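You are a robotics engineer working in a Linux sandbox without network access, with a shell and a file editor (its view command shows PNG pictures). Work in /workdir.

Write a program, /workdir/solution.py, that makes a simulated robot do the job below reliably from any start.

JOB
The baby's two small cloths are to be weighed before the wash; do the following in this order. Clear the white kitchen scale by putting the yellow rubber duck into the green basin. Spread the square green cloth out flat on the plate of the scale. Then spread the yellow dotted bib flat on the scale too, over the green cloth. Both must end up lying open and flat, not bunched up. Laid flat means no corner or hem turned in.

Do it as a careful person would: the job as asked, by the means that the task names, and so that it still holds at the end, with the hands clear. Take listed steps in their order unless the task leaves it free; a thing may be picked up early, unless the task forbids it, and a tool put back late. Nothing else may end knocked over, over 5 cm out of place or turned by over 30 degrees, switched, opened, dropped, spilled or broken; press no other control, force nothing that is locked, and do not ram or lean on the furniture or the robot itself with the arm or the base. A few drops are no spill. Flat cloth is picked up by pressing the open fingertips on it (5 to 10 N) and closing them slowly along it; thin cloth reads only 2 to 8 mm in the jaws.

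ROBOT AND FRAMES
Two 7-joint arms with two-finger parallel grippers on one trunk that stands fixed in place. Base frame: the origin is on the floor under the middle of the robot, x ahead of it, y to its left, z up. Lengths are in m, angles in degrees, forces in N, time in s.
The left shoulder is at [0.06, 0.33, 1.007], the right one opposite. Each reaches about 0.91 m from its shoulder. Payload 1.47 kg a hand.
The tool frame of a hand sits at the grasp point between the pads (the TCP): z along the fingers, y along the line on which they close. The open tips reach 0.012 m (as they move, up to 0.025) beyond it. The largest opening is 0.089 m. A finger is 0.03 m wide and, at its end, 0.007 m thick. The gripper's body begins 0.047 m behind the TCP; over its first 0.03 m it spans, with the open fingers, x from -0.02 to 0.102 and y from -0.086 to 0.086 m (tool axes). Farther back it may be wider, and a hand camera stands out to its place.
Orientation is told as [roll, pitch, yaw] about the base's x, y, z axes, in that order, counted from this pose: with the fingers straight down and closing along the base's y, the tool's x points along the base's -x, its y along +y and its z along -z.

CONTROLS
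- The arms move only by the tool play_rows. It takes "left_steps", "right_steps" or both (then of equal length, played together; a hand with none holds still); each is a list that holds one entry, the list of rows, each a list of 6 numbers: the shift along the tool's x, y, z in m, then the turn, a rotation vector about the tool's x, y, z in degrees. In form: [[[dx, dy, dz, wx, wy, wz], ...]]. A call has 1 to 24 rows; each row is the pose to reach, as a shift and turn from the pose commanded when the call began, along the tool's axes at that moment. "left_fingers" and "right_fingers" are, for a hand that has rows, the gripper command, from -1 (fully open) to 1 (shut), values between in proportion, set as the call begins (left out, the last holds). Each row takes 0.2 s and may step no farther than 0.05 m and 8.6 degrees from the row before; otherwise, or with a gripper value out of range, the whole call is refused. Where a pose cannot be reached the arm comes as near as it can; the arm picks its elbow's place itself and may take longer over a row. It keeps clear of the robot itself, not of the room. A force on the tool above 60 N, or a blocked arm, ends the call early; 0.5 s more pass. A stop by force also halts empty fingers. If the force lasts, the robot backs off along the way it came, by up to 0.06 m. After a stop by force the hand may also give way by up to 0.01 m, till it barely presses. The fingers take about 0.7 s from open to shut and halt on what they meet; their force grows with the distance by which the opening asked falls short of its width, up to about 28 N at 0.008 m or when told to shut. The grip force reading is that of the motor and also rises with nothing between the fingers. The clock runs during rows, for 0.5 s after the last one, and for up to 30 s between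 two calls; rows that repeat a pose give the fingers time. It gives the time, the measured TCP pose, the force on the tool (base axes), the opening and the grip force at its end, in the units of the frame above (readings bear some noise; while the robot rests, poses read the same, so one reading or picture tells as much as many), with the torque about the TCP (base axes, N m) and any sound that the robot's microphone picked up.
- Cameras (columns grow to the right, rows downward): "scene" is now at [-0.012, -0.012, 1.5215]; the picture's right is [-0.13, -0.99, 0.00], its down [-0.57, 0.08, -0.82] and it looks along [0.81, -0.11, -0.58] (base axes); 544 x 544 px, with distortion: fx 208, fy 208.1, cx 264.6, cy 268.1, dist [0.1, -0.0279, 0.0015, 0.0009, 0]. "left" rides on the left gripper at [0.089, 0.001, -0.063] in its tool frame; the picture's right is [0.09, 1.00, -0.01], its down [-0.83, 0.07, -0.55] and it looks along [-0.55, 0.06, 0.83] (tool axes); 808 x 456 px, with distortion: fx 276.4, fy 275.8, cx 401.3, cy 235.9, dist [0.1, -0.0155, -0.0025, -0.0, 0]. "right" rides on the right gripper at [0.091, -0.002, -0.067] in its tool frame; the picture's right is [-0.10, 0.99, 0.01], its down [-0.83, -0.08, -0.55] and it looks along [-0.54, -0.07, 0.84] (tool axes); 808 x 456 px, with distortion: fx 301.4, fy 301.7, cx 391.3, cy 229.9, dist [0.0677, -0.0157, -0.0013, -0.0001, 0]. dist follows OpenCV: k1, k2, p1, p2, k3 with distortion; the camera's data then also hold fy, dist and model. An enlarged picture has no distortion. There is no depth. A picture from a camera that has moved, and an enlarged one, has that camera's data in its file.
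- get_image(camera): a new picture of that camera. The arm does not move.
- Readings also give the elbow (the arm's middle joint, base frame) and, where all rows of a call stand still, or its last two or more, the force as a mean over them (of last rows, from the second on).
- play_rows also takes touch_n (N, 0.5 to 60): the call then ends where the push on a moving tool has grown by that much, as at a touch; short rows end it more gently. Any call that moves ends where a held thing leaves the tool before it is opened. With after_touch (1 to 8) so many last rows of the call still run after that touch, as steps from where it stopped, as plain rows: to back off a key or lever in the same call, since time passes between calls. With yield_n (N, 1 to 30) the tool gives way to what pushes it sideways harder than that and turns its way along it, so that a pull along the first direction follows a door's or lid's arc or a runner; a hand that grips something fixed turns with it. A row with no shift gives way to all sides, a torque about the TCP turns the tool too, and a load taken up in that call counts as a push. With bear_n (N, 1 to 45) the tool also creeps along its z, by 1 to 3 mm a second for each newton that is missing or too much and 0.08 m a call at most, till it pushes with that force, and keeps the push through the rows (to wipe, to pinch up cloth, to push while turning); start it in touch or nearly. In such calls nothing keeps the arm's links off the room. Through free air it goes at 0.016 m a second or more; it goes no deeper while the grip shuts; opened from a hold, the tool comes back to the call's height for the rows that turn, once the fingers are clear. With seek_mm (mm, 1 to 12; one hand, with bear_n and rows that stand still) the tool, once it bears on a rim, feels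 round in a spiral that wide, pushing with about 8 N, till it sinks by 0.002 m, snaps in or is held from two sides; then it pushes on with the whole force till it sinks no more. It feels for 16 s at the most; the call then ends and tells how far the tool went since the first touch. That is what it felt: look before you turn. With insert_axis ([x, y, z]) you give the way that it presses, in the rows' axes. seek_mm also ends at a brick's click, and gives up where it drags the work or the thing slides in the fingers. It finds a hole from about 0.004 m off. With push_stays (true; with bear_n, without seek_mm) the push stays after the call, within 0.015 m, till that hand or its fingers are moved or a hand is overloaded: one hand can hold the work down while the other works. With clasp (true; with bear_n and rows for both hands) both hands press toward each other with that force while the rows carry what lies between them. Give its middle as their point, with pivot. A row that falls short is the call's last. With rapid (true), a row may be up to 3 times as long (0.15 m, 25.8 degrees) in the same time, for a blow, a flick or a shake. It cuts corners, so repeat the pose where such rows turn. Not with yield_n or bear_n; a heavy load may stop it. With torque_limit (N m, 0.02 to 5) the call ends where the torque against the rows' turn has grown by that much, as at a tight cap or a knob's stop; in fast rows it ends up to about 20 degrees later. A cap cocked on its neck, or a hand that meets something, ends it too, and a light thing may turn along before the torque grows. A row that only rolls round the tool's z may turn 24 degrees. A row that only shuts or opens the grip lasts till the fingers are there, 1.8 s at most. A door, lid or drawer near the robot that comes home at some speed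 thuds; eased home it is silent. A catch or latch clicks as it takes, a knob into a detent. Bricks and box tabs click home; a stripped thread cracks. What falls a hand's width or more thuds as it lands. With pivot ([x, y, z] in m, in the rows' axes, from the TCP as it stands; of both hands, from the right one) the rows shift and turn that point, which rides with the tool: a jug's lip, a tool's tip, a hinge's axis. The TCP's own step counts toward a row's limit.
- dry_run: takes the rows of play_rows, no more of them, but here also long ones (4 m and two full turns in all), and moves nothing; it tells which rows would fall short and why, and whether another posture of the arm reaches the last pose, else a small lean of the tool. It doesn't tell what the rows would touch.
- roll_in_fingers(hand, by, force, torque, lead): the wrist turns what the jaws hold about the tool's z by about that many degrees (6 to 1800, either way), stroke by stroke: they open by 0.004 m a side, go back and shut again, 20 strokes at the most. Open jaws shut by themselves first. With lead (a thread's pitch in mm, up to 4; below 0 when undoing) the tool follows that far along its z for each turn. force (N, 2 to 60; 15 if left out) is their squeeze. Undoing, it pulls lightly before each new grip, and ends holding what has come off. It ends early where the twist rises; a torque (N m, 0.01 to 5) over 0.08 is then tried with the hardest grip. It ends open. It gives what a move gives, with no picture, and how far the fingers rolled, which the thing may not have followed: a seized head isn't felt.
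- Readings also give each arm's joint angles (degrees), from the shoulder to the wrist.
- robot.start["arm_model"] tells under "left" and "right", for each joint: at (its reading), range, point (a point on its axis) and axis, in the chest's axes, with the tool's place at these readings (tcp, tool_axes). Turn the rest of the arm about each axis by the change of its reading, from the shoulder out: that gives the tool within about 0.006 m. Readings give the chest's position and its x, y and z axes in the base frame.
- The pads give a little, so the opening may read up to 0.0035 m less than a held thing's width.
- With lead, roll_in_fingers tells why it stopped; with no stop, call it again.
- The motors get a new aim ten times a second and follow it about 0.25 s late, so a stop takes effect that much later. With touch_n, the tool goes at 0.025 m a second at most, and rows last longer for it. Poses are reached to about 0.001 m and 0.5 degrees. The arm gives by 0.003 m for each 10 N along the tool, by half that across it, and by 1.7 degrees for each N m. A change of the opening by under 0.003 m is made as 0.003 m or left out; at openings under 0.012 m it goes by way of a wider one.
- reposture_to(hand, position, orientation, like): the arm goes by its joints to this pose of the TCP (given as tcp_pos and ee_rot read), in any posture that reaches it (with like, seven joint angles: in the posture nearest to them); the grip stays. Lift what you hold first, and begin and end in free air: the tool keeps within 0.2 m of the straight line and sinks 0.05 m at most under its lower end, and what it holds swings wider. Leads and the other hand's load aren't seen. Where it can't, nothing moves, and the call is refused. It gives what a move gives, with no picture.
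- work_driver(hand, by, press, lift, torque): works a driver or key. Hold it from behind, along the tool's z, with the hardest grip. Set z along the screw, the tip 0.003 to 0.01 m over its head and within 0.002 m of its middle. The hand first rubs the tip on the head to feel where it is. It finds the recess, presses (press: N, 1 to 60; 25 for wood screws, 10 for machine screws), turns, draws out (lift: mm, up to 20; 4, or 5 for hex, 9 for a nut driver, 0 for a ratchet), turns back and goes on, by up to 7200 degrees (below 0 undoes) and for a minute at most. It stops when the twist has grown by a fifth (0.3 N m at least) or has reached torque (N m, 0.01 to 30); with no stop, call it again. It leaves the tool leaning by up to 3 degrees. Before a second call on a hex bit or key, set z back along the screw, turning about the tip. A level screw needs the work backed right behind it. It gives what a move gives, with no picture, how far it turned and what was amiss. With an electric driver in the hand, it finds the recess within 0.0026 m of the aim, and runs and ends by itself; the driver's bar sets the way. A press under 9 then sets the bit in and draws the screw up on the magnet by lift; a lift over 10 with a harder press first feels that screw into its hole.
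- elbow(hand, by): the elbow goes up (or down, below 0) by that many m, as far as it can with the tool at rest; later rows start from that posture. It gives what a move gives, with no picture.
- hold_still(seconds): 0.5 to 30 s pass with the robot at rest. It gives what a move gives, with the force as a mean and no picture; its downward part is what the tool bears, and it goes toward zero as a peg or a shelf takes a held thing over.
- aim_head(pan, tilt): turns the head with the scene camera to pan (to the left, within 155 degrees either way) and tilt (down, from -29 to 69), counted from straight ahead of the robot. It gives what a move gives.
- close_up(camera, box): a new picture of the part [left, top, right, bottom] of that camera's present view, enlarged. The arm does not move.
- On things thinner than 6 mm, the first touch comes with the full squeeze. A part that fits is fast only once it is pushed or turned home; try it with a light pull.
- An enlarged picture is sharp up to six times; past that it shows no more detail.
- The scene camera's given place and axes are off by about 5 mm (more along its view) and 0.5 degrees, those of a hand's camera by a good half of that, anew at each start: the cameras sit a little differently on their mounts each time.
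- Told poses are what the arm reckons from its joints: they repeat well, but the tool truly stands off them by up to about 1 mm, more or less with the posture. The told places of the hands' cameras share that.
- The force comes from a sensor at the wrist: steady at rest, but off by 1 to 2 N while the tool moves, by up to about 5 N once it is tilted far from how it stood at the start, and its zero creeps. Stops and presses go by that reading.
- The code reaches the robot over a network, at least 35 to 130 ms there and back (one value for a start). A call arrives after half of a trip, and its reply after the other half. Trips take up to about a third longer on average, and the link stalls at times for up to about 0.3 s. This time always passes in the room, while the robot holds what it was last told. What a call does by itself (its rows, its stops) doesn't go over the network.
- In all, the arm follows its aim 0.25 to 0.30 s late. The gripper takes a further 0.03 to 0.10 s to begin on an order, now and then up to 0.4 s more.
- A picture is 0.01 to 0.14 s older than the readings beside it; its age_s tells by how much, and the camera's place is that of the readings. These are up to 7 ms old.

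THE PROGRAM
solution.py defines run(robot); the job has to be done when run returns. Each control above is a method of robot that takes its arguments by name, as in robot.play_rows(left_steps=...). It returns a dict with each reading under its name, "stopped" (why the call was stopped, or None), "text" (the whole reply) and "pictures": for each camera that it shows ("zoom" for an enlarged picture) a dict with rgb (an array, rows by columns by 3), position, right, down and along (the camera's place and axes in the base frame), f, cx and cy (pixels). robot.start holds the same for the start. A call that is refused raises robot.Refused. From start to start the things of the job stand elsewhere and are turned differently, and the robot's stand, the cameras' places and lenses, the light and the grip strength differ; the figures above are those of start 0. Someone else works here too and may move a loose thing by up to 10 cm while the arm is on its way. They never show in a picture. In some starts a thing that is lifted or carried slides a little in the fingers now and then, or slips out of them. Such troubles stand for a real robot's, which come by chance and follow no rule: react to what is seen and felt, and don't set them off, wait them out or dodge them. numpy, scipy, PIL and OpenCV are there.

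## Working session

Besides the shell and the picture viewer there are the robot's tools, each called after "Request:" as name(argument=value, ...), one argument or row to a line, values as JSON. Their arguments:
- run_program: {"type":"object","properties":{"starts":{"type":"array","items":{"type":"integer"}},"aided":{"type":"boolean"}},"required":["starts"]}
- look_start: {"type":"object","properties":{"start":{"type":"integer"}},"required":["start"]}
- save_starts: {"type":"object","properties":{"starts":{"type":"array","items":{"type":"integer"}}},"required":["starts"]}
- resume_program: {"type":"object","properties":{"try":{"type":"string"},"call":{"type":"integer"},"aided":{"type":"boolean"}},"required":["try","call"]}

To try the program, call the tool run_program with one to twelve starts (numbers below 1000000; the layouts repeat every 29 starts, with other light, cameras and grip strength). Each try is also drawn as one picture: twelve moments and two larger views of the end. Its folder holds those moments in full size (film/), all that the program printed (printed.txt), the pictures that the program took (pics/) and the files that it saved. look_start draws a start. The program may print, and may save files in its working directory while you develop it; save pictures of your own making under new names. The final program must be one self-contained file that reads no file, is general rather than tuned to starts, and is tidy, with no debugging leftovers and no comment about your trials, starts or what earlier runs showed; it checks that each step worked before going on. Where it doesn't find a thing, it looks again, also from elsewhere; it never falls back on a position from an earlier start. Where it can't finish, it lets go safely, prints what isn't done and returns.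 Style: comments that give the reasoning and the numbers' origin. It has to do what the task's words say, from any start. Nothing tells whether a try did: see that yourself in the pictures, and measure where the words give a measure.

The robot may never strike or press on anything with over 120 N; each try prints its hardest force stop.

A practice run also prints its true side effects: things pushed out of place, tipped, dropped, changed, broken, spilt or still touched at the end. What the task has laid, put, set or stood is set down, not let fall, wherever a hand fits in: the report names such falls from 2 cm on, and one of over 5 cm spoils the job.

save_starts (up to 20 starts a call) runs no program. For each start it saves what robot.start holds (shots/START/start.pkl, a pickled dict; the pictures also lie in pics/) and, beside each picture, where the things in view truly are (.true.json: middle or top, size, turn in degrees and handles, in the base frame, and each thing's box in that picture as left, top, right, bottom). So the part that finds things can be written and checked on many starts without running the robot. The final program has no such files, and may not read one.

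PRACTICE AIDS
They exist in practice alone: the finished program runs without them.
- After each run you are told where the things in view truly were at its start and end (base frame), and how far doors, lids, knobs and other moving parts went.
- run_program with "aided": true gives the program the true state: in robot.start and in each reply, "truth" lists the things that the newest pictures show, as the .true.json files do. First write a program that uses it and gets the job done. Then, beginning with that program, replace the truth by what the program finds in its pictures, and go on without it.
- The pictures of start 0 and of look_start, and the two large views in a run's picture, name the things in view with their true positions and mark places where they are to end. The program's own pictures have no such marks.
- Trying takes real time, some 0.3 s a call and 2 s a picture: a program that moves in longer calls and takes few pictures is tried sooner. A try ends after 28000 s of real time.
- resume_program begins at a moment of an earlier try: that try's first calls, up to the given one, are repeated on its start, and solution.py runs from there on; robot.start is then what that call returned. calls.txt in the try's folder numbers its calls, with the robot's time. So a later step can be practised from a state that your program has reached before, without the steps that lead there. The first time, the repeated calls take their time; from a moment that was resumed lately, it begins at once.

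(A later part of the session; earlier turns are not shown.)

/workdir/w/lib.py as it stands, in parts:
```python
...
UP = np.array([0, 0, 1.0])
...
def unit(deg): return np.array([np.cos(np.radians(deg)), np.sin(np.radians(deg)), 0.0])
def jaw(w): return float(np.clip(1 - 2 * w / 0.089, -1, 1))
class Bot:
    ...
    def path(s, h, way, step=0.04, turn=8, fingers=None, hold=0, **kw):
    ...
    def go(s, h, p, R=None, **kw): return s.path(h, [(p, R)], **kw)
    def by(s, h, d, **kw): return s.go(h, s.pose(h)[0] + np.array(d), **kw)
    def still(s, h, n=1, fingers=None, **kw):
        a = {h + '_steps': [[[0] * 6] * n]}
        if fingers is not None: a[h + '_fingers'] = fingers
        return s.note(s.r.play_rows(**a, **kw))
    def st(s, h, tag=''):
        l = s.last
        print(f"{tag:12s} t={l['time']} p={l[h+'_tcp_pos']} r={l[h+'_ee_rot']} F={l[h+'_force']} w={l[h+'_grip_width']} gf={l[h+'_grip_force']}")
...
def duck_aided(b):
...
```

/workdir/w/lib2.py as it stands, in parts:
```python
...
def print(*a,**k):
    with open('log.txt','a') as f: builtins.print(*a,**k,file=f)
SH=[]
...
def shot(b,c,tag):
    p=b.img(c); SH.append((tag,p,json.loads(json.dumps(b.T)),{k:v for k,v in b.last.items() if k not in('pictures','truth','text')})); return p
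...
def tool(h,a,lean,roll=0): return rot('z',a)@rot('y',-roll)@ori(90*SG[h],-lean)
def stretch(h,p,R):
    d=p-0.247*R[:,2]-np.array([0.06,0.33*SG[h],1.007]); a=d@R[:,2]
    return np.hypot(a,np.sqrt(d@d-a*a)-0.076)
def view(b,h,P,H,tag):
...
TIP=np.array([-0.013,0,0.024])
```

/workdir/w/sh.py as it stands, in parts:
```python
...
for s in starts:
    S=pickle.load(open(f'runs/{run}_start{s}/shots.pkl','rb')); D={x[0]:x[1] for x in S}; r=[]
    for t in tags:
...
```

Request:
run_program(
  starts=[1,2,3,7,8,16,18,19],
  aided=true,
)

```text
start 1: the program ran to its end; ended at 114 s after 59 calls; force stops 0; side effects: none; picture: runs/007_start1/film.png
truly, at the start (base frame, m): rubber duck middle [0.532, 0.129, 0.82], turned -96.0 degrees; drip basin middle [0.587, -0.12, 0.815], turned 115.0 degrees; wiping cloth middle [0.729, 0.133, 0.77], its own corners [[0.663, 0.202, 0.77], [0.663, 0.071, 0.77], [0.792, 0.067, 0.772], [0.793, 0.197, 0.77]], 100% lying open; kitchen scale pan top [0.532, 0.129, 0.784], turned -96.0 degrees; baby bib middle [0.72, 0.295, 0.77], its own corners [[0.654, 0.342, 0.77], [0.667, 0.241, 0.77], [0.79, 0.251, 0.77], [0.777, 0.351, 0.77]], 100% lying open; kitchen scale tare button middle [0.428, 0.087, 0.785], slid to -0.0 (shut 0.0, open 0.002); kitchen scale middle [0.515, 0.131, 0.776], turned -96.0 degrees
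truly, at the end (base frame, m): rubber duck middle [0.587, -0.124, 0.807], turned -95.0 degrees; drip basin middle [0.587, -0.12, 0.815], turned 115.0 degrees; wiping cloth middle [0.545, 0.329, 0.772], its own corners [[0.517, 0.389, 0.77], [0.486, 0.266, 0.77], [0.615, 0.272, 0.772], [0.592, 0.401, 0.77]], 87% lying open; kitchen scale pan top [0.532, 0.129, 0.784], turned -96.0 degrees; baby bib middle [0.556, 0.332, 0.779], its own corners [[0.487, 0.367, 0.781], [0.529, 0.303, 0.775], [0.628, 0.295, 0.771], [0.603, 0.391, 0.774]], 96% lying open; heated roller middle [0.726, 0.397, 0.796], turned -97.0 degrees; teething ring middle [0.673, 0.542, 0.774]; heated roller middle [0.749, 0.471, 0.796], turned -86.0 degrees; roller heater switch middle [0.82, 0.343, 0.797], turned to -0.0 degrees (shut 0.0, open 18.0); heated roller middle [0.856, 0.412, 0.848], turned -86.0 degrees; heated roller middle [0.851, 0.483, 0.848], turned -86.0 degrees; heated roller middle [0.862, 0.341, 0.848], turned -86.0 degrees; kitchen scale middle [0.515, 0.131, 0.776], turned -96.0 degrees; folded glasses middle [0.691, 0.676, 0.787], turned -86.0 degrees; roller heater middle [0.882, 0.414, 0.815], turned -86.0 degrees; heated roller middle [0.908, 0.487, 0.848], turned -86.0 degrees
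truly, parts that move: kitchen scale tare button slides from 0 (shut) to 2 (open) mm: -0 at the start, -0 to -0 on the way, -0 at the end; roller heater switch turns from 0 (shut) to 18 (open) degrees: -0 at the start, -0 to -0 on the way, -0 at the end; top right drawer unit drawer slides from 0 (shut) to 470 (open) mm: 0 at the start, 0 to 0 on the way, 0 at the end; baby clothes washer lid turns from 0 (shut) to 100 (open) degrees: -0 at the start, -0 to -0 on the way, -0 at the end; second right drawer unit drawer slides from 0 (shut) to 470 (open) mm: 0 at the start, 0 to 0 on the way, 0 at the end; third right drawer unit drawer slides from 0 (shut) to 470 (open) mm: 0 at the start, 0 to 0 on the way, 0 at the end; ultrasonic cleaner lid turns from 0 (shut) to 100 (open) degrees: -0 at the start, -0 to -0 on the way, -0 at the end

start 2: the program ran to its end; ended at 231 s after 119 calls; force stops 0; side effects: none; picture: runs/007_start2/film.png
truly, at the start (base frame, m): rubber duck middle [0.497, 0.066, 0.857], turned -80.0 degrees; drip basin middle [0.445, -0.178, 0.851], turned -112.0 degrees; wiping cloth middle [0.689, 0.058, 0.804], its own corners [[0.629, 0.139, 0.804], [0.611, 0.002, 0.804], [0.746, -0.021, 0.806], [0.764, 0.116, 0.804]], 100% lying open; kitchen scale pan top [0.497, 0.066, 0.819], turned -80.0 degrees; baby bib middle [0.702, 0.228, 0.804], its own corners [[0.638, 0.285, 0.804], [0.639, 0.178, 0.804], [0.768, 0.172, 0.804], [0.768, 0.278, 0.804]], 100% lying open; kitchen scale tare button middle [0.404, -0.005, 0.82], slid to -0.0 (shut 0.0, open 0.002); kitchen scale middle [0.479, 0.063, 0.81], turned -80.0 degrees; baby clothes washer timer middle [0.649, -0.258, 0.841], turned to 0.0 degrees (shut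 0.0, open 270.0)
truly, at the end (base frame, m): rubber duck middle [0.446, -0.182, 0.843], turned -81.0 degrees; drip basin middle [0.445, -0.178, 0.851], turned -112.0 degrees; wiping cloth middle [0.491, 0.058, 0.822], its own corners [[0.413, 0.121, 0.822], [0.429, -0.013, 0.822], [0.565, -0.003, 0.825], [0.549, 0.133, 0.822]], 100% lying open; kitchen scale pan top [0.497, 0.066, 0.819], turned -80.0 degrees; baby bib middle [0.49, 0.061, 0.828], its own corners [[0.418, 0.105, 0.828], [0.438, 0.001, 0.829], [0.566, 0.018, 0.828], [0.546, 0.122, 0.828]], 100% lying open; kitchen scale middle [0.479, 0.063, 0.81], turned -80.0 degrees; kitchen scale tare button middle [0.404, -0.005, 0.82], slid to -0.0 (shut 0.0, open 0.002); baby clothes washer timer middle [0.649, -0.258, 0.841], turned to 0.0 degrees (shut 0.0, open 270.0); heated roller middle [0.699, 0.338, 0.831], turned -109.0 degrees; roller heater switch middle [0.812, 0.264, 0.833], turned to -0.0 degrees (shut 0.0, open 18.0); heated roller middle [0.855, 0.256, 0.886], turned -93.0 degrees; heated roller middle [0.756, 0.407, 0.831], turned -93.0 degrees; baby clothes washer lid middle [0.804, -0.267, 1.061], turned to -0.0 degrees (shut 0.0, open 100.0); baby clothes washer middle [0.807, -0.267, 0.929], turned -93.0 degrees; teething ring middle [0.685, 0.491, 0.808]
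truly, parts that move: kitchen scale tare button slides from 0 (shut) to 2 (open) mm: -0 at the start, -0 to -0 on the way, -0 at the end; baby clothes washer timer turns from 0 (shut) to 270 (open) degrees: 0 at the start, 0 to 0 on the way, 0 at the end; roller heater switch turns from 0 (shut) to 18 (open) degrees: -0 at the start, -0 to -0 on the way, -0 at the end; top right drawer unit drawer slides from 0 (shut) to 495 (open) mm: 0 at the start, 0 to 0 on the way, 0 at the end; second right drawer unit drawer slides from 0 (shut) to 495 (open) mm: 0 at the start, 0 to 0 on the way, 0 at the end; baby clothes washer lid turns from 0 (shut) to 100 (open) degrees: -0 at the start, -0 to -0 on the way, -0 at the end

start 3: the program ran to its end; ended at 236 s after 119 calls; force stops 0; side effects: none; picture: runs/007_start3/film.png
truly, at the start (base frame, m): rubber duck middle [0.504, -0.004, 0.801], turned -74.0 degrees; drip basin middle [0.502, -0.23, 0.796], turned 11.0 degrees; wiping cloth middle [0.684, 0.01, 0.753], its own corners [[0.618, 0.075, 0.753], [0.621, -0.052, 0.753], [0.747, -0.053, 0.755], [0.744, 0.073, 0.753]], 100% lying open; kitchen scale pan top [0.504, -0.004, 0.767], turned -74.0 degrees; baby bib middle [0.671, 0.167, 0.753], its own corners [[0.605, 0.21, 0.753], [0.621, 0.112, 0.753], [0.74, 0.125, 0.753], [0.724, 0.222, 0.753]], 100% lying open; kitchen scale tare button middle [0.426, -0.08, 0.768], slid to -0.0 (shut 0.0, open 0.002); kitchen scale middle [0.488, -0.008, 0.758], turned -74.0 degrees
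truly, at the end (base frame, m): rubber duck middle [0.504, -0.235, 0.789], turned -73.0 degrees; drip basin middle [0.502, -0.23, 0.796], turned 11.0 degrees; wiping cloth middle [0.484, -0.031, 0.77], its own corners [[0.4, 0.006, 0.769], [0.445, -0.11, 0.768], [0.564, -0.068, 0.772], [0.518, 0.05, 0.769]], 100% lying open; kitchen scale pan top [0.504, -0.004, 0.767], turned -74.0 degrees; baby bib middle [0.501, -0.003, 0.775], its own corners [[0.434, 0.026, 0.774], [0.461, -0.062, 0.774], [0.567, -0.035, 0.772], [0.546, 0.057, 0.771]], 98% lying open; kitchen scale middle [0.488, -0.008, 0.758], turned -74.0 degrees; kitchen scale tare button middle [0.426, -0.08, 0.768], slid to -0.0 (shut 0.0, open 0.002); heated roller middle [0.701, 0.274, 0.778], turned -84.0 degrees; baby clothes washer timer middle [0.693, -0.284, 0.787], turned to 0.0 degrees (shut 0.0, open 270.0); heated roller middle [0.695, 0.338, 0.778], turned -84.0 degrees; teething ring middle [0.618, 0.405, 0.756]; roller heater middle [0.825, 0.286, 0.796], turned -84.0 degrees; baby clothes washer lid middle [0.836, -0.269, 0.99], turned to -0.0 degrees (shut 0.0, open 100.0)
truly, parts that move: kitchen scale tare button slides from 0 (shut) to 2 (open) mm: -0 at the start, -0 to -0 on the way, -0 at the end; ultrasonic cleaner start button slides from 0 (shut) to 4 (open) mm: -0 at the start, -0 to -0 on the way, -0 at the end; ultrasonic cleaner lid turns from 0 (shut) to 100 (open) degrees: -0 at the start, -0 to -0 on the way, -0 at the end; baby clothes washer timer turns from 0 (shut) to 270 (open) degrees: 0 at the start, 0 to 0 on the way, 0 at the end; roller heater switch turns from 0 (shut) to 18 (open) degrees: -0 at the start, -0 to -0 on the way, -0 at the end; top right drawer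 unit drawer slides from 0 (shut) to 457 (open) mm: 0 at the start, 0 to 0 on the way, 0 at the end; second right drawer unit drawer slides from 0 (shut) to 457 (open) mm: 0 at the start, 0 to 0 on the way, 0 at the end; baby clothes washer lid turns from 0 (shut) to 100 (open) degrees: -0 at the start, -0 to -0 on the way, -0 at the end

start 7: the program ran to its end; ended at 233 s after 119 calls; force stops 0; side effects: none; picture: runs/007_start7/film.png
truly, at the start (base frame, m): rubber duck middle [0.534, 0.054, 0.82], turned -91.0 degrees; drip basin middle [0.528, -0.176, 0.814], turned -83.0 degrees; wiping cloth middle [0.707, 0.081, 0.77], its own corners [[0.642, 0.151, 0.77], [0.639, 0.021, 0.77], [0.769, 0.014, 0.772], [0.772, 0.144, 0.77]], 100% lying open; kitchen scale pan top [0.534, 0.054, 0.784], turned -91.0 degrees; baby bib middle [0.702, 0.243, 0.77], its own corners [[0.636, 0.29, 0.77], [0.647, 0.19, 0.77], [0.77, 0.197, 0.77], [0.759, 0.297, 0.77]], 100% lying open; kitchen scale tare button middle [0.435, 0.004, 0.785], slid to -0.0 (shut 0.0, open 0.002); kitchen scale middle [0.517, 0.054, 0.776], turned -91.0 degrees; baby clothes washer timer middle [0.702, -0.22, 0.805], turned to 0.0 degrees (shut 0.0, open 270.0)
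truly, at the end (base frame, m): rubber duck middle [0.529, -0.182, 0.807], turned -91.0 degrees; drip basin middle [0.528, -0.176, 0.814], turned -83.0 degrees; wiping cloth middle [0.515, 0.055, 0.787], its own corners [[0.45, 0.125, 0.787], [0.447, -0.006, 0.787], [0.577, -0.013, 0.788], [0.58, 0.117, 0.787]], 100% lying open; kitchen scale pan top [0.534, 0.054, 0.784], turned -91.0 degrees; baby bib middle [0.529, 0.053, 0.793], its own corners [[0.468, 0.106, 0.793], [0.47, 0.005, 0.795], [0.592, 0.001, 0.789], [0.59, 0.101, 0.79]], 100% lying open; kitchen scale middle [0.517, 0.054, 0.776], turned -91.0 degrees; kitchen scale tare button middle [0.435, 0.004, 0.785], slid to -0.0 (shut 0.0, open 0.002); heated roller middle [0.762, 0.343, 0.796], turned -80.0 degrees; baby clothes washer timer middle [0.702, -0.22, 0.805], turned to 0.0 degrees (shut 0.0, open 270.0); heated roller middle [0.734, 0.417, 0.796], turned -87.0 degrees; heated roller middle [0.84, 0.356, 0.848], turned -87.0 degrees; teething ring middle [0.659, 0.489, 0.773]; roller heater middle [0.865, 0.358, 0.814], turned -87.0 degrees
truly, parts that move: kitchen scale tare button slides from 0 (shut) to 2 (open) mm: -0 at the start, -0 to -0 on the way, -0 at the end; baby clothes washer timer turns from 0 (shut) to 270 (open) degrees: 0 at the start, 0 to 0 on the way, 0 at the end; ultrasonic cleaner start button slides from 0 (shut) to 4 (open) mm: -0 at the start, -0 to -0 on the way, -0 at the end; roller heater switch turns from 0 (shut) to 18 (open) degrees: -0 at the start, -0 to -0 on the way, -0 at the end; baby clothes washer lid turns from 0 (shut) to 100 (open) degrees: -0 at the start, -0 to -0 on the way, -0 at the end; top right drawer unit drawer slides from 0 (shut) to 469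 (open) mm: 0 at the start, 0 to 0 on the way, 0 at the end; second right drawer unit drawer slides from 0 (shut) to 469 (open) mm: 0 at the start, 0 to 0 on the way, 0 at the end

start 8: the program ran to its end; ended at 91 s after 47 calls; force stops 0; side effects: none; picture: runs/007_start8/film.png
truly, at the start (base frame, m): rubber duck middle [0.509, 0.123, 0.809], turned -76.0 degrees; drip basin middle [0.504, -0.104, 0.804], turned -89.0 degrees; wiping cloth middle [0.687, 0.147, 0.76], its own corners [[0.624, 0.215, 0.76], [0.621, 0.087, 0.76], [0.747, 0.08, 0.762], [0.751, 0.208, 0.76]], 100% lying open; kitchen scale pan top [0.509, 0.123, 0.774], turned -76.0 degrees; baby bib middle [0.682, 0.305, 0.76], its own corners [[0.618, 0.351, 0.76], [0.629, 0.253, 0.76], [0.749, 0.26, 0.76], [0.738, 0.358, 0.76]], 100% lying open; kitchen scale tare button middle [0.428, 0.05, 0.775], slid to -0.0 (shut 0.0, open 0.002); kitchen scale middle [0.493, 0.119, 0.766], turned -76.0 degrees; baby clothes washer timer middle [0.682, -0.148, 0.794], turned to 0.0 degrees (shut 0.0, open 270.0)
truly, at the end (base frame, m): rubber duck middle [0.505, -0.108, 0.796], turned -76.0 degrees; drip basin middle [0.504, -0.104, 0.804], turned -89.0 degrees; wiping cloth middle [0.499, 0.117, 0.779], its own corners [[0.423, 0.165, 0.777], [0.476, 0.052, 0.777], [0.564, 0.07, 0.781], [0.548, 0.181, 0.777]], 79% lying open; kitchen scale pan top [0.509, 0.123, 0.774], turned -76.0 degrees; baby bib middle [0.505, 0.117, 0.785], its own corners [[0.436, 0.15, 0.782], [0.461, 0.063, 0.781], [0.573, 0.081, 0.788], [0.552, 0.174, 0.782]], 100% lying open; kitchen scale middle [0.493, 0.119, 0.766], turned -76.0 degrees; kitchen scale tare button middle [0.428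, 0.05, 0.775], slid to -0.0 (shut 0.0, open 0.002); heated roller middle [0.705, 0.41, 0.785], turned -77.0 degrees; roller heater switch middle [0.78, 0.349, 0.787], turned to -0.0 degrees (shut 0.0, open 18.0); heated roller middle [0.714, 0.476, 0.785], turned -87.0 degrees; baby clothes washer timer middle [0.682, -0.148, 0.794], turned to 0.0 degrees (shut 0.0, open 270.0); teething ring middle [0.64, 0.546, 0.763]; roller heater middle [0.842, 0.417, 0.804], turned -87.0 degrees
truly, parts that move: kitchen scale tare button slides from 0 (shut) to 2 (open) mm: -0 at the start, -0 to -0 on the way, -0 at the end; baby clothes washer timer turns from 0 (shut) to 270 (open) degrees: 0 at the start, 0 to 0 on the way, 0 at the end; roller heater switch turns from 0 (shut) to 18 (open) degrees: -0 at the start, -0 to -0 on the way, -0 at the end; baby clothes washer lid turns from 0 (shut) to 100 (open) degrees: -0 at the start, -0 to -0 on the way, -0 at the end; top right drawer unit drawer slides from 0 (shut) to 459 (open) mm: 0 at the start, 0 to 0 on the way, 0 at the end; second right drawer unit drawer slides from 0 (shut) to 459 (open) mm: 0 at the start, 0 to 0 on the way, 0 at the end

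start 16: the program ran to its end; ended at 245 s after 119 calls; force stops 0; side effects: none; picture: runs/007_start16/film.png
truly, at the start (base frame, m): rubber duck middle [0.527, -0.023, 0.797], turned -92.0 degrees; drip basin middle [0.55, -0.242, 0.792], turned -103.0 degrees; wiping cloth middle [0.695, -0.025, 0.749], its own corners [[0.632, 0.044, 0.749], [0.628, -0.083, 0.749], [0.754, -0.091, 0.751], [0.759, 0.036, 0.749]], 100% lying open; kitchen scale pan top [0.527, -0.023, 0.763], turned -92.0 degrees; baby bib middle [0.691, 0.133, 0.749], its own corners [[0.628, 0.18, 0.749], [0.638, 0.082, 0.749], [0.757, 0.088, 0.749], [0.747, 0.185, 0.749]], 100% lying open; kitchen scale tare button middle [0.429, -0.071, 0.764], slid to -0.0 (shut 0.0, open 0.002); kitchen scale middle [0.51, -0.023, 0.754], turned -92.0 degrees
truly, at the end (base frame, m): rubber duck middle [0.551, -0.242, 0.784], turned -92.0 degrees; drip basin middle [0.55, -0.242, 0.792], turned -103.0 degrees; wiping cloth middle [0.522, -0.024, 0.766], its own corners [[0.461, 0.047, 0.765], [0.454, -0.08, 0.766], [0.579, -0.092, 0.768], [0.587, 0.035, 0.765]], 100% lying open; kitchen scale pan top [0.527, -0.023, 0.763], turned -92.0 degrees; baby bib middle [0.525, -0.024, 0.771], its own corners [[0.467, 0.028, 0.771], [0.467, -0.07, 0.772], [0.586, -0.075, 0.771], [0.586, 0.023, 0.771]], 100% lying open; kitchen scale middle [0.51, -0.023, 0.754], turned -92.0 degrees; kitchen scale tare button middle [0.429, -0.071, 0.764], slid to -0.0 (shut 0.0, open 0.002); heated roller middle [0.727, 0.238, 0.774], turned -88.0 degrees; roller heater switch middle [0.789, 0.176, 0.775], turned to -0.0 degrees (shut 0.0, open 18.0); heated roller middle [0.829, 0.173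, 0.824], turned -88.0 degrees; heated roller middle [0.724, 0.303, 0.774], turned -88.0 degrees; baby clothes washer timer middle [0.687, -0.318, 0.783], turned to 0.0 degrees (shut 0.0, open 270.0); teething ring middle [0.652, 0.373, 0.752]; roller heater middle [0.851, 0.244, 0.792], turned -88.0 degrees; baby clothes washer lid middle [0.831, -0.312, 0.986], turned to -0.0 degrees (shut 0.0, open 100.0)
truly, parts that move: kitchen scale tare button slides from 0 (shut) to 2 (open) mm: -0 at the start, -0 to -0 on the way, -0 at the end; ultrasonic cleaner start button slides from 0 (shut) to 4 (open) mm: -0 at the start, -0 to -0 on the way, -0 at the end; ultrasonic cleaner lid turns from 0 (shut) to 100 (open) degrees: -0 at the start, -0 to -0 on the way, -0 at the end; roller heater switch turns from 0 (shut) to 18 (open) degrees: -0 at the start, -0 to -0 on the way, -0 at the end; baby clothes washer timer turns from 0 (shut) to 270 (open) degrees: 0 at the start, 0 to 0 on the way, 0 at the end; baby clothes washer lid turns from 0 (shut) to 100 (open) degrees: -0 at the start, -0 to -0 on the way, -0 at the end; top right drawer unit drawer slides from 0 (shut) to 457 (open) mm: 0 at the start, 0 to 0 on the way, 0 at the end; second right drawer unit drawer slides from 0 (shut) to 457 (open) mm: 0 at the start, 0 to 0 on the way, 0 at the end

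start 18: the program ran to its end; ended at 190 s after 95 calls; force stops 0; side effects: none; picture: runs/007_start18/film.png
truly, at the start (base frame, m): rubber duck middle [0.509, 0.143, 0.808], turned -76.0 degrees; drip basin middle [0.512, -0.12, 0.803], turned -83.0 degrees; wiping cloth middle [0.694, 0.13, 0.759], its own corners [[0.629, 0.199, 0.759], [0.626, 0.069, 0.759], [0.756, 0.062, 0.761], [0.758, 0.192, 0.759]], 100% lying open; kitchen scale pan top [0.509, 0.143, 0.773], turned -76.0 degrees; baby bib middle [0.687, 0.291, 0.759], its own corners [[0.622, 0.337, 0.759], [0.633, 0.237, 0.759], [0.756, 0.245, 0.759], [0.744, 0.345, 0.759]], 100% lying open; kitchen scale tare button middle [0.427, 0.069, 0.774], slid to -0.0 (shut 0.0, open 0.002); kitchen scale middle [0.493, 0.139, 0.764], turned -76.0 degrees
truly, at the end (base frame, m): rubber duck middle [0.392, 0.16, 0.808], turned -120.0 degrees; drip basin middle [0.511, -0.12, 0.803], turned -83.0 degrees; wiping cloth middle [0.506, 0.143, 0.779], its own corners [[0.434, 0.198, 0.776], [0.458, 0.07, 0.776], [0.529, 0.088, 0.776], [0.55, 0.216, 0.778]], 85% lying open; kitchen scale pan top [0.509, 0.143, 0.773], turned -76.0 degrees; baby bib middle [0.504, 0.14, 0.784], its own corners [[0.434, 0.177, 0.781], [0.459, 0.08, 0.782], [0.574, 0.106, 0.779], [0.551, 0.201, 0.796]], 100% lying open; kitchen scale middle [0.493, 0.139, 0.764], turned -76.0 degrees; kitchen scale tare button middle [0.427, 0.069, 0.774], slid to -0.0 (shut 0.0, open 0.002); heated roller middle [0.678, 0.399, 0.784], turned -36.0 degrees; heated roller middle [0.828, 0.334, 0.836], turned -87.0 degrees; heated roller middle [0.718, 0.465, 0.784], turned -87.0 degrees; teething ring middle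 [0.643, 0.536, 0.762]; baby clothes washer timer middle [0.691, -0.171, 0.794], turned to 0.0 degrees (shut 0.0, open 270.0); roller heater middle [0.849, 0.406, 0.803], turned -87.0 degrees
truly, parts that move: kitchen scale tare button slides from 0 (shut) to 2 (open) mm: -0 at the start, -0 to -0 on the way, -0 at the end; roller heater switch turns from 0 (shut) to 18 (open) degrees: -0 at the start, -0 to -0 on the way, -0 at the end; baby clothes washer timer turns from 0 (shut) to 270 (open) degrees: 0 at the start, 0 to 0 on the way, 0 at the end; top right drawer unit drawer slides from 0 (shut) to 467 (open) mm: 0 at the start, 0 to 0 on the way, 0 at the end; second right drawer unit drawer slides from 0 (shut) to 467 (open) mm: 0 at the start, 0 to 0 on the way, 0 at the end; baby clothes washer lid turns from 0 (shut) to 100 (open) degrees: -0 at the start, -0 to -0 on the way, -0 at the end; ultrasonic cleaner lid turns from 0 (shut) to 100 (open) degrees: -0 at the start, -0 to -0 on the way, -0 at the end; right counter cupboard door turns from 0 (shut) to 108 (open) degrees: 0 at the start, 0 to 0 on the way, 0 at the end

start 19: the program ran to its end; ended at 162 s after 83 calls; force stops 0; side effects: none; picture: runs/007_start19/film.png
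truly, at the start (base frame, m): rubber duck middle [0.506, -0.022, 0.831], turned -93.0 degrees; drip basin middle [0.464, -0.252, 0.826], turned -95.0 degrees; wiping cloth middle [0.683, -0.021, 0.781], its own corners [[0.624, 0.057, 0.781], [0.609, -0.076, 0.781], [0.739, -0.095, 0.783], [0.755, 0.037, 0.781]], 100% lying open; kitchen scale pan top [0.506, -0.022, 0.795], turned -93.0 degrees; baby bib middle [0.693, 0.144, 0.781], its own corners [[0.631, 0.198, 0.781], [0.633, 0.095, 0.781], [0.758, 0.091, 0.781], [0.756, 0.194, 0.781]], 100% lying open; kitchen scale tare button middle [0.403, -0.07, 0.796], slid to -0.0 (shut 0.0, open 0.002); kitchen scale middle [0.489, -0.021, 0.786], turned -93.0 degrees; baby clothes washer timer middle [0.65, -0.326, 0.816], turned to 0.0 degrees (shut 0.0, open 270.0)
truly, at the end (base frame, m): rubber duck middle [0.464, -0.257, 0.818], turned -93.0 degrees; drip basin middle [0.464, -0.252, 0.826], turned -95.0 degrees; wiping cloth middle [0.529, 0.187, 0.783], its own corners [[0.504, 0.252, 0.781], [0.467, 0.129, 0.78], [0.594, 0.123, 0.782], [0.585, 0.255, 0.781]], 87% lying open; kitchen scale pan top [0.506, -0.022, 0.795], turned -93.0 degrees; baby bib middle [0.54, 0.187, 0.789], its own corners [[0.479, 0.237, 0.797], [0.484, 0.141, 0.803], [0.603, 0.135, 0.785], [0.601, 0.236, 0.783]], 100% lying open; heated roller middle [0.69, 0.244, 0.807], turned -126.0 degrees; heated roller middle [0.743, 0.318, 0.807], turned -92.0 degrees; teething ring middle [0.673, 0.398, 0.784]; roller heater switch middle [0.799, 0.18, 0.808], turned to -0.0 degrees (shut 0.0, open 18.0); heated roller middle [0.844, 0.246, 0.86], turned -92.0 degrees; kitchen scale middle [0.489, -0.021, 0.786], turned -93.0 degrees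; heated roller middle [0.841, 0.174, 0.86], turned -92.0 degrees; baby clothes washer timer middle [0.65, -0.326, 0.816], turned to 0.0 degrees (shut 0.0, open 270.0); heated roller middle [0.847, 0.319, 0.86], turned -92.0 degrees; roller heater middle [0.87, 0.245, 0.826], turned -92.0 degrees; kitchen scale tare button middle [0.403, -0.07, 0.796], slid to -0.0 (shut 0.0, open 0.002)
truly, parts that move: kitchen scale tare button slides from 0 (shut) to 2 (open) mm: -0 at the start, -0 to -0 on the way, -0 at the end; baby clothes washer timer turns from 0 (shut) to 270 (open) degrees: 0 at the start, 0 to 0 on the way, 0 at the end; ultrasonic cleaner start button slides from 0 (shut) to 4 (open) mm: -0 at the start, -0 to -0 on the way, -0 at the end; roller heater switch turns from 0 (shut) to 18 (open) degrees: -0 at the start, -0 to -0 on the way, -0 at the end; top right drawer unit drawer slides from 0 (shut) to 478 (open) mm: 0 at the start, 0 to 0 on the way, 0 at the end; second right drawer unit drawer slides from 0 (shut) to 478 (open) mm: 0 at the start, 0 to 0 on the way, 0 at the end; baby clothes washer lid turns from 0 (shut) to 100 (open) degrees: -0 at the start, -0 to -0 on the way, -0 at the end
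```

```bash
cd /workdir; cat > w/rec.py <<'E'
import sys,glob,json
R=[]
for f in sorted(glob.glob(f'runs/{sys.argv[1]}_*/log.txt')):
    for l in open(f):
        if l.startswith('REC'): r=json.loads(l[4:]); r['s']=f.split('start')[1].split('/')[0]; R.append(r)
for kind in ('g','on','off'):
    for r in sorted([r for r in R if r['tag'][:-1]==kind],key=lambda r:(r['lean'],r['w'],r['ins'])):
        print(f"{r['s']:>2} {r['tag']} l{r['lean']:.0f} w{r['w']*1e3:.0f} i{r['ins']*1e3:.0f} r{r['rel']*1e3:.0f} F{r['F']:.0f}| {r['w0']*1e3:.1f} {r['w1']*1e3:.1f} h{r.get('hang')}| {r['open']} t{r['top']*1e3:.0f} e{r['e'][0]*1e3:.0f},{r['e'][1]*1e3:.0f},{r['e'][2]:.0f}"+(f"| G{r['green']['open']} t{r['green']['top']*1e3:.0f}" if kind!='g' else ''))
E
python3 w/rec.py 007; head -3 runs/007_start18/log.txt | cut -c1-150; ls runs/007_start18/film runs/007_start18/pics | tr '\n' ' ' | cut -c1-500
```

```text
16 g1 l0 w21 i3 r10 F7| 3.6 3.2 h0.24| 1.0 t7 e-4,-3,-3
 8 g1 l0 w21 i6 r16 F7| 4.1 4.1 h0.24| 0.82 t20 e-2,-4,2
18 g1 l0 w21 i8 r4 F7| 4.6 4.6 h0.23| 1.0 t7 e3,-5,-4
19 g1 l0 w26 i-2 r4 F7| 3.5 3.5 h0.18| 1.0 t7 e-6,-3,-2
 1 g1 l0 w26 i-2 r16 F7| 7.2 6.5 h0.19| 1.0 t8 e-3,-4,-1
16 g0 l6 w21 i0 r16 F7| 4.0 4.0 h0.22| 1.0 t7 e-3,-5,-4
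19 g0 l6 w21 i7 r10 F7| 3.5 3.5 h0.23| 1.0 t7 e-3,-4,-3
 1 g0 l6 w21 i7 r4 F7| 3.1 3.1 h0.24| 1.0 t8 e-2,-4,-5
 3 g0 l12 w16 i-3 r4 F7| 2.8 2.3 h0.31| 0.8 t26 e-11,10,-9
 8 g0 l12 w16 i8 r4 F7| 4.3 4.1 h0.27| 0.88 t27 e-2,-4,-4
18 g0 l12 w21 i4 r16 F7| 4.2 4.2 h0.25| 1.0 t7 e-7,-2,-1
 2 g0 l12 w21 i7 r10 F7| 4.0 4.0 h0.25| 1.0 t7 e-9,-2,-2
 7 g0 l12 w21 i7 r10 F7| 3.6 3.6 h0.26| 1.0 t7 e-4,-3,-3
 3 g1 l12 w26 i-5 r10 F7| 4.8 4.8 h0.22| 1.0 t7 e-3,-20,5
 2 g1 l12 w26 i-2 r4 F7| 7.3 3.6 h0.27| 1.0 t8 e-2,-2,0
 7 g1 l12 w26 i-2 r4 F7| 6.8 3.2 h0.23| 1.0 t7 e-6,-4,-3
16 on4 l0 w21 i-4 r16 F7| 3.6 3.2 h0.23| 1.0 t7 e-7,1,1| G1.0 t6
 2 on2 l0 w21 i-2 r4 F7| 3.6 3.6 h0.23| 1.0 t2 e-2,-5,-8| G1.0 t-11
 7 on2 l0 w21 i-2 r4 F7| 4.3 4.0 h0.25| 1.0 t8 e5,-4,-7| G1.0 t7
 8 on0 l0 w21 i0 r10 F7| 4.3 4.1 h0.2| 1.0 t18 e-5,-5,-7| G0.79 t18
 3 on0 l0 w21 i1 r4 F7| 3.7 3.2 h0.22| 1.0 t12 e-4,0,-3| G1.0 t6
18 on2 l0 w21 i7 r16 F7| 3.0 2.7 h0.28| 1.0 t7 e-5,2,-2| G1.0 t6
 2 on0 l0 w26 i-6 r10 F7| 5.6 5.0 h0.19| 1.0 t8 e-5,3,1| G1.0 t7
 7 on0 l0 w26 i-6 r10 F7| 3.6 3.6 h0.16| 1.0 t9 e1,-5,-8| G1.0 t7
 2 on6 l0 w26 i-5 r10 F7| 7.3 6.3 h0.27| 1.0 t10 e-6,-4,-6| G1.0 t8
 7 on6 l0 w26 i-5 r10 F7| 6.5 5.9 h0.21| 1.0 t10 e-4,-1,-4| G1.0 t7
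16 on2 l0 w26 i-4 r16 F7| 5.8 5.0 h0.19| 1.0 t6 e-8,-0,-4| G1.0 t6
16 on6 l0 w26 i-0 r10 F7| 6.8 6.5 h0.26| 1.0 t7 e-0,-0,-4| G1.0 t5
19 on0 l0 w26 i5 r4 F7| 7.7 3.8 h0.21| 0.97 t16 e-3,2,0| G1.0 t7
16 on0 l6 w16 i6 r4 F7| 4.7 4.0 h0.22| 1.0 t6 e-2,-5,-9| G1.0 t6
 3 on2 l6 w26 i0 r10 F7| 6.9 3.7 h0.2| 1.0 t9 e-5,-1,-5| G1.0 t5
18 on4 l6 w26 i3 r16 F7| 6.1 5.7 h0.28| 1.0 t19 e-5,-1,-6| G0.85 t19
 2 on4 l6 w26 i5 r16 F7| 7.6 6.9 h0.28| 1.0 t15 e-5,2,-3| G0.96 t14
 7 on4 l6 w26 i5 r16 F7| 4.9 4.3 h0.21| 1.0 t10 e-4,-1,-7| G1.0 t6
 3 on4 l12 w16 i3 r10 F7| 3.9 3.7 h0.25| 1.0 t7 e-7,-1,-6| G1.0 t5
18 on0 l12 w21 i3 r16 F7| 4.2 4.2 h0.24| 1.0 t11 e-6,-3,-7| G1.0 t6
 1 on0 l12 w21 i6 r4 F7| 3.6 3.1 h0.3| 0.75 t40 e8,8,-0| G1.0 t8
 3 on6 l12 w26 i-2 r4 F7| 3.7 3.7 h0.3| 0.98 t15 e-2,1,-6| G1.0 t5
19 on2 l12 w26 i-0 r10 F7| 5.1 5.1 h0.31| 1.0 t9 e0,-2,-6| G1.0 t7
 2 off1 l0 w26 i1 r16 F5| 7.3 6.9 h0.24| 1.0 t13 e-5,-1,-5| G1.0 t-11
 7 off1 l0 w26 i1 r16 F5| 8.8 8.5 h0.26| 1.0 t12 e0,-2,-6| G1.0 t-10
 3 off3 l6 w16 i7 r16 F5| 6.0 3.7 h0.2| 1.0 t6 e-7,-2,-9| G1.0 t6
 1 off1 l6 w21 i-6 r16 F2| 4.8 4.8 h0.33| 0.96 t28 e-10,0,8| G0.87 t-1
 2 off3 l6 w21 i2 r10 F5| 4.0 4.0 h0.23| 1.0 t21 e-4,-2,-6| G1.0 t-11
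 7 off3 l6 w21 i2 r10 F5| 4.9 4.3 h0.21| 1.0 t6 e-5,-2,-7| G1.0 t7
 2 off5 l6 w26 i-3 r16 F5| 6.9 6.3 h0.3| 1.0 t14 e-5,-4,-9| G1.0 t-11
 7 off5 l6 w26 i-3 r16 F5| 6.5 6.5 h0.21| 1.0 t14 e-3,-2,-5| G1.0 t-10
19 off3 l6 w26 i3 r16 F2| 8.0 7.7 h0.28| 1.0 t25 e-4,-1,-5| G0.87 t1
 3 off5 l12 w16 i-6 r4 F5| 2.3 2.3 h0.15| 1.0 t7 e-2,-5,-10| G1.0 t6
16 off1 l12 w16 i5 r4 F5| 4.3 4.0 h0.21| 1.0 t6 e-3,-2,-6| G1.0 t6
19 off1 l12 w16 i7 r4 F5| 8.3 8.0 h0.33| 1.0 t6 e12,-12,-13| G1.0 t7
16 off5 l12 w16 i7 r16 F2| 4.7 2.5 h0.3| 1.0 t13 e-0,3,-4| G1.0 t-11
16 off3 l12 w16 i8 r16 F2| 2.2 1.4 h0.35| 1.0 t6 e1,4,0| G1.0 t6
18 off1 l12 w21 i-4 r16 F5| 4.2 3.4 h0.27| 1.0 t7 e-5,5,0| G1.0 t7
18 off3 l12 w26 i-6 r16 F5| 6.8 6.5 h0.32| 1.0 t12 e-6,-3,-6| G1.0 t-11
 3 off1 l12 w26 i-4 r10 F2| 3.9 3.9 h0.25| 1.0 t8 e-6,-2,-6| G1.0 t5
grip         t=8.2 p=[0.5066, 0.1474, 0.8007] r=[0.0, 0.0, -76.1] F=[0.0, 0.0, 0.0] w=0.0 gf=22.3
  stopped: stopped in row 5 (right hand): the force on the tool changed by as much as was asked; the commanded pose now lies on the row's line, as far
  stopped: stopped in row 6 (left hand): the force on the tool changed by as much as was asked; the commanded pose now lies on the row's line, as far 
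runs/007_start18/film: 00_0s.png 01_12s.png 02_31s.png 03_42s.png 04_55s.png 05_79s.png 06_90s.png 07_112s.png 08_125s.png 09_142s.png 10_175s.png 11_190s.png  runs/007_start18/pics: 000_left.json 000_left.png 000_right.json 000_right.png 000_scene.json 000_scene.png 003_right.json 003_right.png 014_left.json 014_left.png 024_left.json 024_left.png 030_left.json 030_left.png 039_left.json 039_left.png 045_left.json 045_left.png 055_left.json 055_left.png 061_left.json 061_left.png 071_left.json 
```

```bash
cd /workdir; cat > w/pick.py <<'E'
import sys,pickle,cv2,numpy as np
# pick.py cols W run:start:tag ...   (tag may end with ! for uncropped)
cols,W=int(sys.argv[1]),int(sys.argv[2]); ims=[]; C={}
for a in sys.argv[3:]:
    run,s,tags=a.split(':')
    if (run,s) not in C: C={(run,s):{x[0]:x[1] for x in pickle.load(open(f'runs/{run}_start{s}/shots.pkl','rb'))}}
    for t in tags.split(','):
        i=C[run,s][t]['rgb'][...,::-1]
        if i.shape[1]==808: i=i[30:430,200:600]
        i=cv2.resize(i,(W,W),interpolation=cv2.INTER_AREA)
        cv2.putText(i,f'{s} {t}',(3,12),0,0.42,(0,0,0),3);cv2.putText(i,f'{s} {t}',(3,12),0,0.42,(0,255,255),1); ims.append(i)
ims+=[ims[0]*0]*(-len(ims)%cols)
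cv2.imwrite('w/o.png',np.vstack([np.hstack(ims[k:k+cols]) for k in range(0,len(ims),cols)]))
E
python3 w/pick.py 6 230 007:8:g0_hang,g0_laid,g1_hang,g1_laid 007:3:g0_hang,g0_laid 007:1:on0_hang,on0_laid 007:19:on0_hang,on0_laid 007:3:on0_laid,on6_laid
```

```text
(no output)
```

View /workdir/w/o.png

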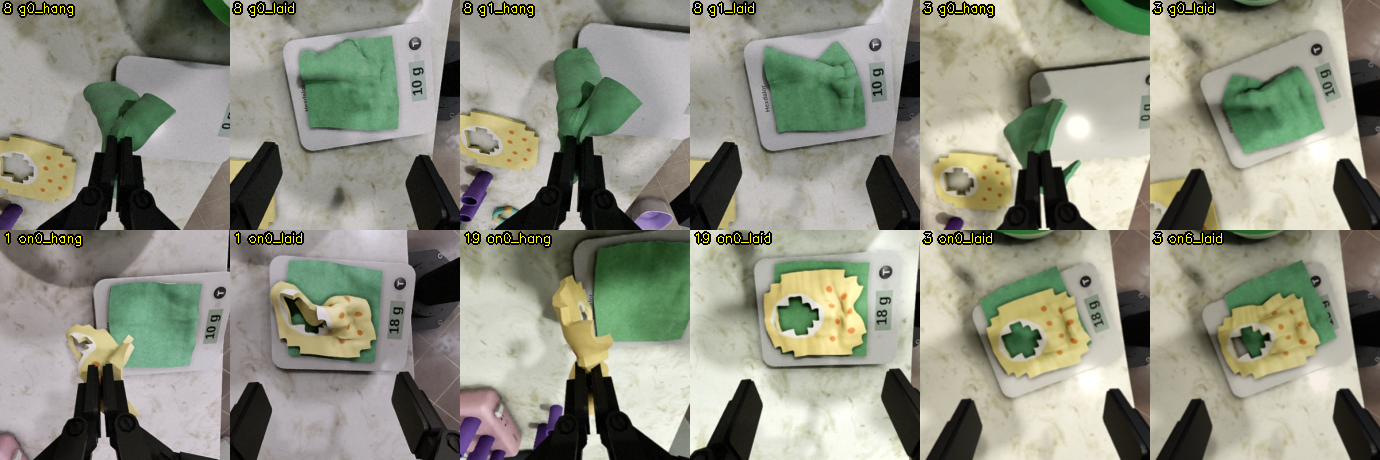

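```bash
cd /workdir; cat > w/e6.py <<'E'
def state(b,n,z):
    t=b.T[n]; c,a,L=frame(t); return dict(open=t['lies_open'],top=round(t['top_z']-z,4),c=[round(x,4) for x in c[:2]],a=round(a,1),L=round(L,4))
def frame(t):
    c=np.array(t['own_corners']); e=(c[2]-c[1])+(c[3]-c[0]); f=(c[0]-c[1])+(c[3]-c[2])
    a=(np.degrees(np.arctan2(e[1],e[0]))+np.degrees(np.arctan2(f[1],f[0]))-90)/2
    return c.mean(0),a,np.linalg.norm(e)/2
def transfer(b,n,v,z0,P,a2,L,tag,zc,h='left'):
    T=b.T; lean,w,mode=v['lean'],v['w'],v['mode']; skew=v.get('skew',0); roll=v.get('roll',0)
    c,a,L1=frame(T[n]); oc=np.array(T[n]['own_corners']); m=(oc[0]+oc[1])/2
    if n=='baby bib': m=m-unit(a)*0.005
    R=tool(h,a+skew,lean,roll); ins=v['ins']+w/2*np.cos(np.radians(skew))
    g=m+unit(a)*ins; g[2]=z0; tip=TIP*[min(1,lean/15),1,1]
    if stretch(h,g-R@tip,R)>0.645: print('too far'); return None
    b.path(h,[(g+0.06*UP-R@tip,R),(g+0.016*UP-R@tip,R)],fingers=jaw(w),step=0.04)
    b.go(h,g-0.01*UP-R@tip,R,step=0.003,touch_n=2)
    b.still(h,4,bear_n=v['F'],insert_axis=[float(x) for x in R.T@-UP]); b.st(h,'bear')
    b.still(h,1,1); b.st(h,'shut'); rec=dict(v,tag=tag,w0=b.last[h+'_grip_width'],gf=b.last[h+'_grip_force'])
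    Lh=L-ins-(w/2-0.004)*np.cos(np.radians(skew))
    R2=tool(h,a2+skew,lean,roll); u=unit(a2); hem=P+u*L/2; end=hem-u*Lh
    at=lambda d,z: np.r_[(hem+u*d)[:2],z]-R2@tip
    if mode=='low':
        H=0.05 if skew else 0.072
        b.path(h,[(g+H*UP+unit(a)*(H-0.04)*(skew==0 and roll==0)-R@tip,R)],step=0.012)
    else:
        b.path(h,[(g+0.04*UP+unit(a)*0.005-R@tip,R),(g+unit(a)*0.05+(Lh+(0.04 if mode=='short' else 0.022))*UP-R@tip,R)],step=0.014)
    b.st(h,'up'); rec['w1']=b.last[h+'_grip_width']
    if rec['w1']>0.001:
        if mode=='short':
            b.go(h,at(0.012,max(P[2]+Lh+0.02,z0+Lh+0.025)),R2,step=0.012)
            way=[at(0.008,P[2]+Lh+0.012),at(-0.025,P[2]+Lh-0.015)]
        elif mode=='runway':
            b.go(h,at(0.085,zc+Lh+0.018),R2,step=0.012)
            way=[at(0.02,zc+Lh-0.015),at(-0.04,zc+Lh-0.012)]
        else:
            b.go(h,at(0.03 if n=='baby bib' else 0.01,zc+H+0.01),R2,step=0.012)
            way=[at(-0.05,zc+H+0.012)]
        shot(b,h,tag+'_hang'); rec['hang']=T[n]['lies_open']; rec['w2']=b.last[h+'_grip_width']
        b.path(h,[(x,R2) for x in way+[at(0.015-Lh,P[2]+0.04),at(-Lh,P[2]+0.005+v['rel'])]],step=0.010)
        shot(b,h,tag+'_down')
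        b.still(h,1,jaw(0.042))
    b.by(h,0.04*UP,step=0.02)
    view(b,h,P,0.24,tag+'_laid')
    rec.update(state(b,n,P[2])); e=np.r_[rec['c'],0]-P; rec['e']=[round(e@unit(a2),4),round(e@unit(a2+90),4),round(rec['a']-a2,1)]
    rec['green']=state(b,'wiping cloth',T['kitchen scale pan']['top'][2])
    print('REC',json.dumps(rec)); return rec
def run(robot):
    b = Bot(robot); T=b.T; rng=np.random.default_rng(int(robot.start['left_tcp_pos'][0]*1e4))
    z0=T['drip basin']['foot_top_z'][0]
    for k in range(2):
        duck_aided(b); view(b,'left',T['kitchen scale pan']['top'],0.33,'all')
        if np.linalg.norm(np.array(T['rubber duck']['centre'])-T['drip basin']['centre'])<0.06: break
    def V(): return dict(lean=float(rng.choice([0,6])),w=float(rng.choice([0.026,0.032])),ins=round(rng.uniform(-0.009,0.001),4),rel=float(rng.choice([0.012,0.018])),F=7,mode=str(rng.choice(['short','runway','low'])))
    FAR=[dict(lean=25,skew=90,w=0.024,ins=0.008),dict(lean=28,skew=55,w=0.024,ins=0.004),dict(lean=35,roll=9,skew=10,w=0.022,ins=-0.004)]
    pan=T['kitchen scale pan']; P=np.array(pan['top']); a2=pan['yaw']+90
    cg,ag,Lg=frame(T['wiping cloth']); c,a,Lb=frame(T['baby bib']); Lb+=0.01
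    home=np.array([P[0]+0.10,P[1]+0.19,z0]); cg[2]=z0
    G='wiping cloth'; B='baby bib'; on=lambda n:np.linalg.norm(np.array(T[n]['centre'])-P)<0.07
    try:
        for k,i in enumerate(rng.permutation(3)[:2]):
            transfer(b,G,dict(FAR[i],rel=0.008,F=7,mode='low'),z0,P,a2,Lg,f'far{k}',z0)
            if on(G): transfer(b,G,dict(V(),lean=6,mode='short'),P[2],cg,ag,Lg,f'back{k}',z0)
        transfer(b,G,V(),z0,P,a2,Lg,'g0',z0)
        for k in range(5):
            if T[G]['lies_open']<0.9 or not on(G): break
            if on(B): transfer(b,B,dict(lean=12,w=0.018,ins=-0.002,rel=0.008,F=3,mode='short'),P[2]+0.005,home,0,Lb,f'off{k}',z0)
            else: transfer(b,B,V(),z0,P+0.005*UP,a2,Lb,f'on{k}',z0)
    finally:
        pickle.dump(SH,open('shots.pkl','wb'))
E
cat w/lib.py w/lib2.py w/e6.py > solution.py
cat > w/rec.py <<'E'
import sys,glob,json
R=[]
for f in sorted(glob.glob(f'runs/{sys.argv[1]}_*/log.txt')):
    g=None
    for l in open(f):
        if l.startswith('REC'):
            r=json.loads(l[4:]); r['s']=f.split('start')[1].split('/')[0]; r['gm']=0 if g is None else 1e3*((g[0]-r['green']['c'][0])**2+(g[1]-r['green']['c'][1])**2)**.5; g=r['green']['c']; R.append(r)
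for kind in ('far','back','g','on','off'):
    for r in sorted([r for r in R if r['tag'][:-1]==kind],key=lambda r:(r['mode'],r['lean'],r['w'],r['ins'])):
        print(f"{r['s']:>2} {r['tag']} {r['mode']} l{r['lean']:.0f} w{r['w']*1e3:.0f} i{r['ins']*1e3:.0f} r{r['rel']*1e3:.0f}| {r['w1']*1e3:.1f}| {r['open']} t{r['top']*1e3:.0f} e{r['e'][0]*1e3:.0f},{r['e'][1]*1e3:.0f},{r['e'][2]:.0f}"+(f"| G{r['green']['open']} t{r['green']['top']*1e3:.0f} m{r['gm']:.0f}" if kind[0]=='o' else ''))
E
```

```text
(no output)
```

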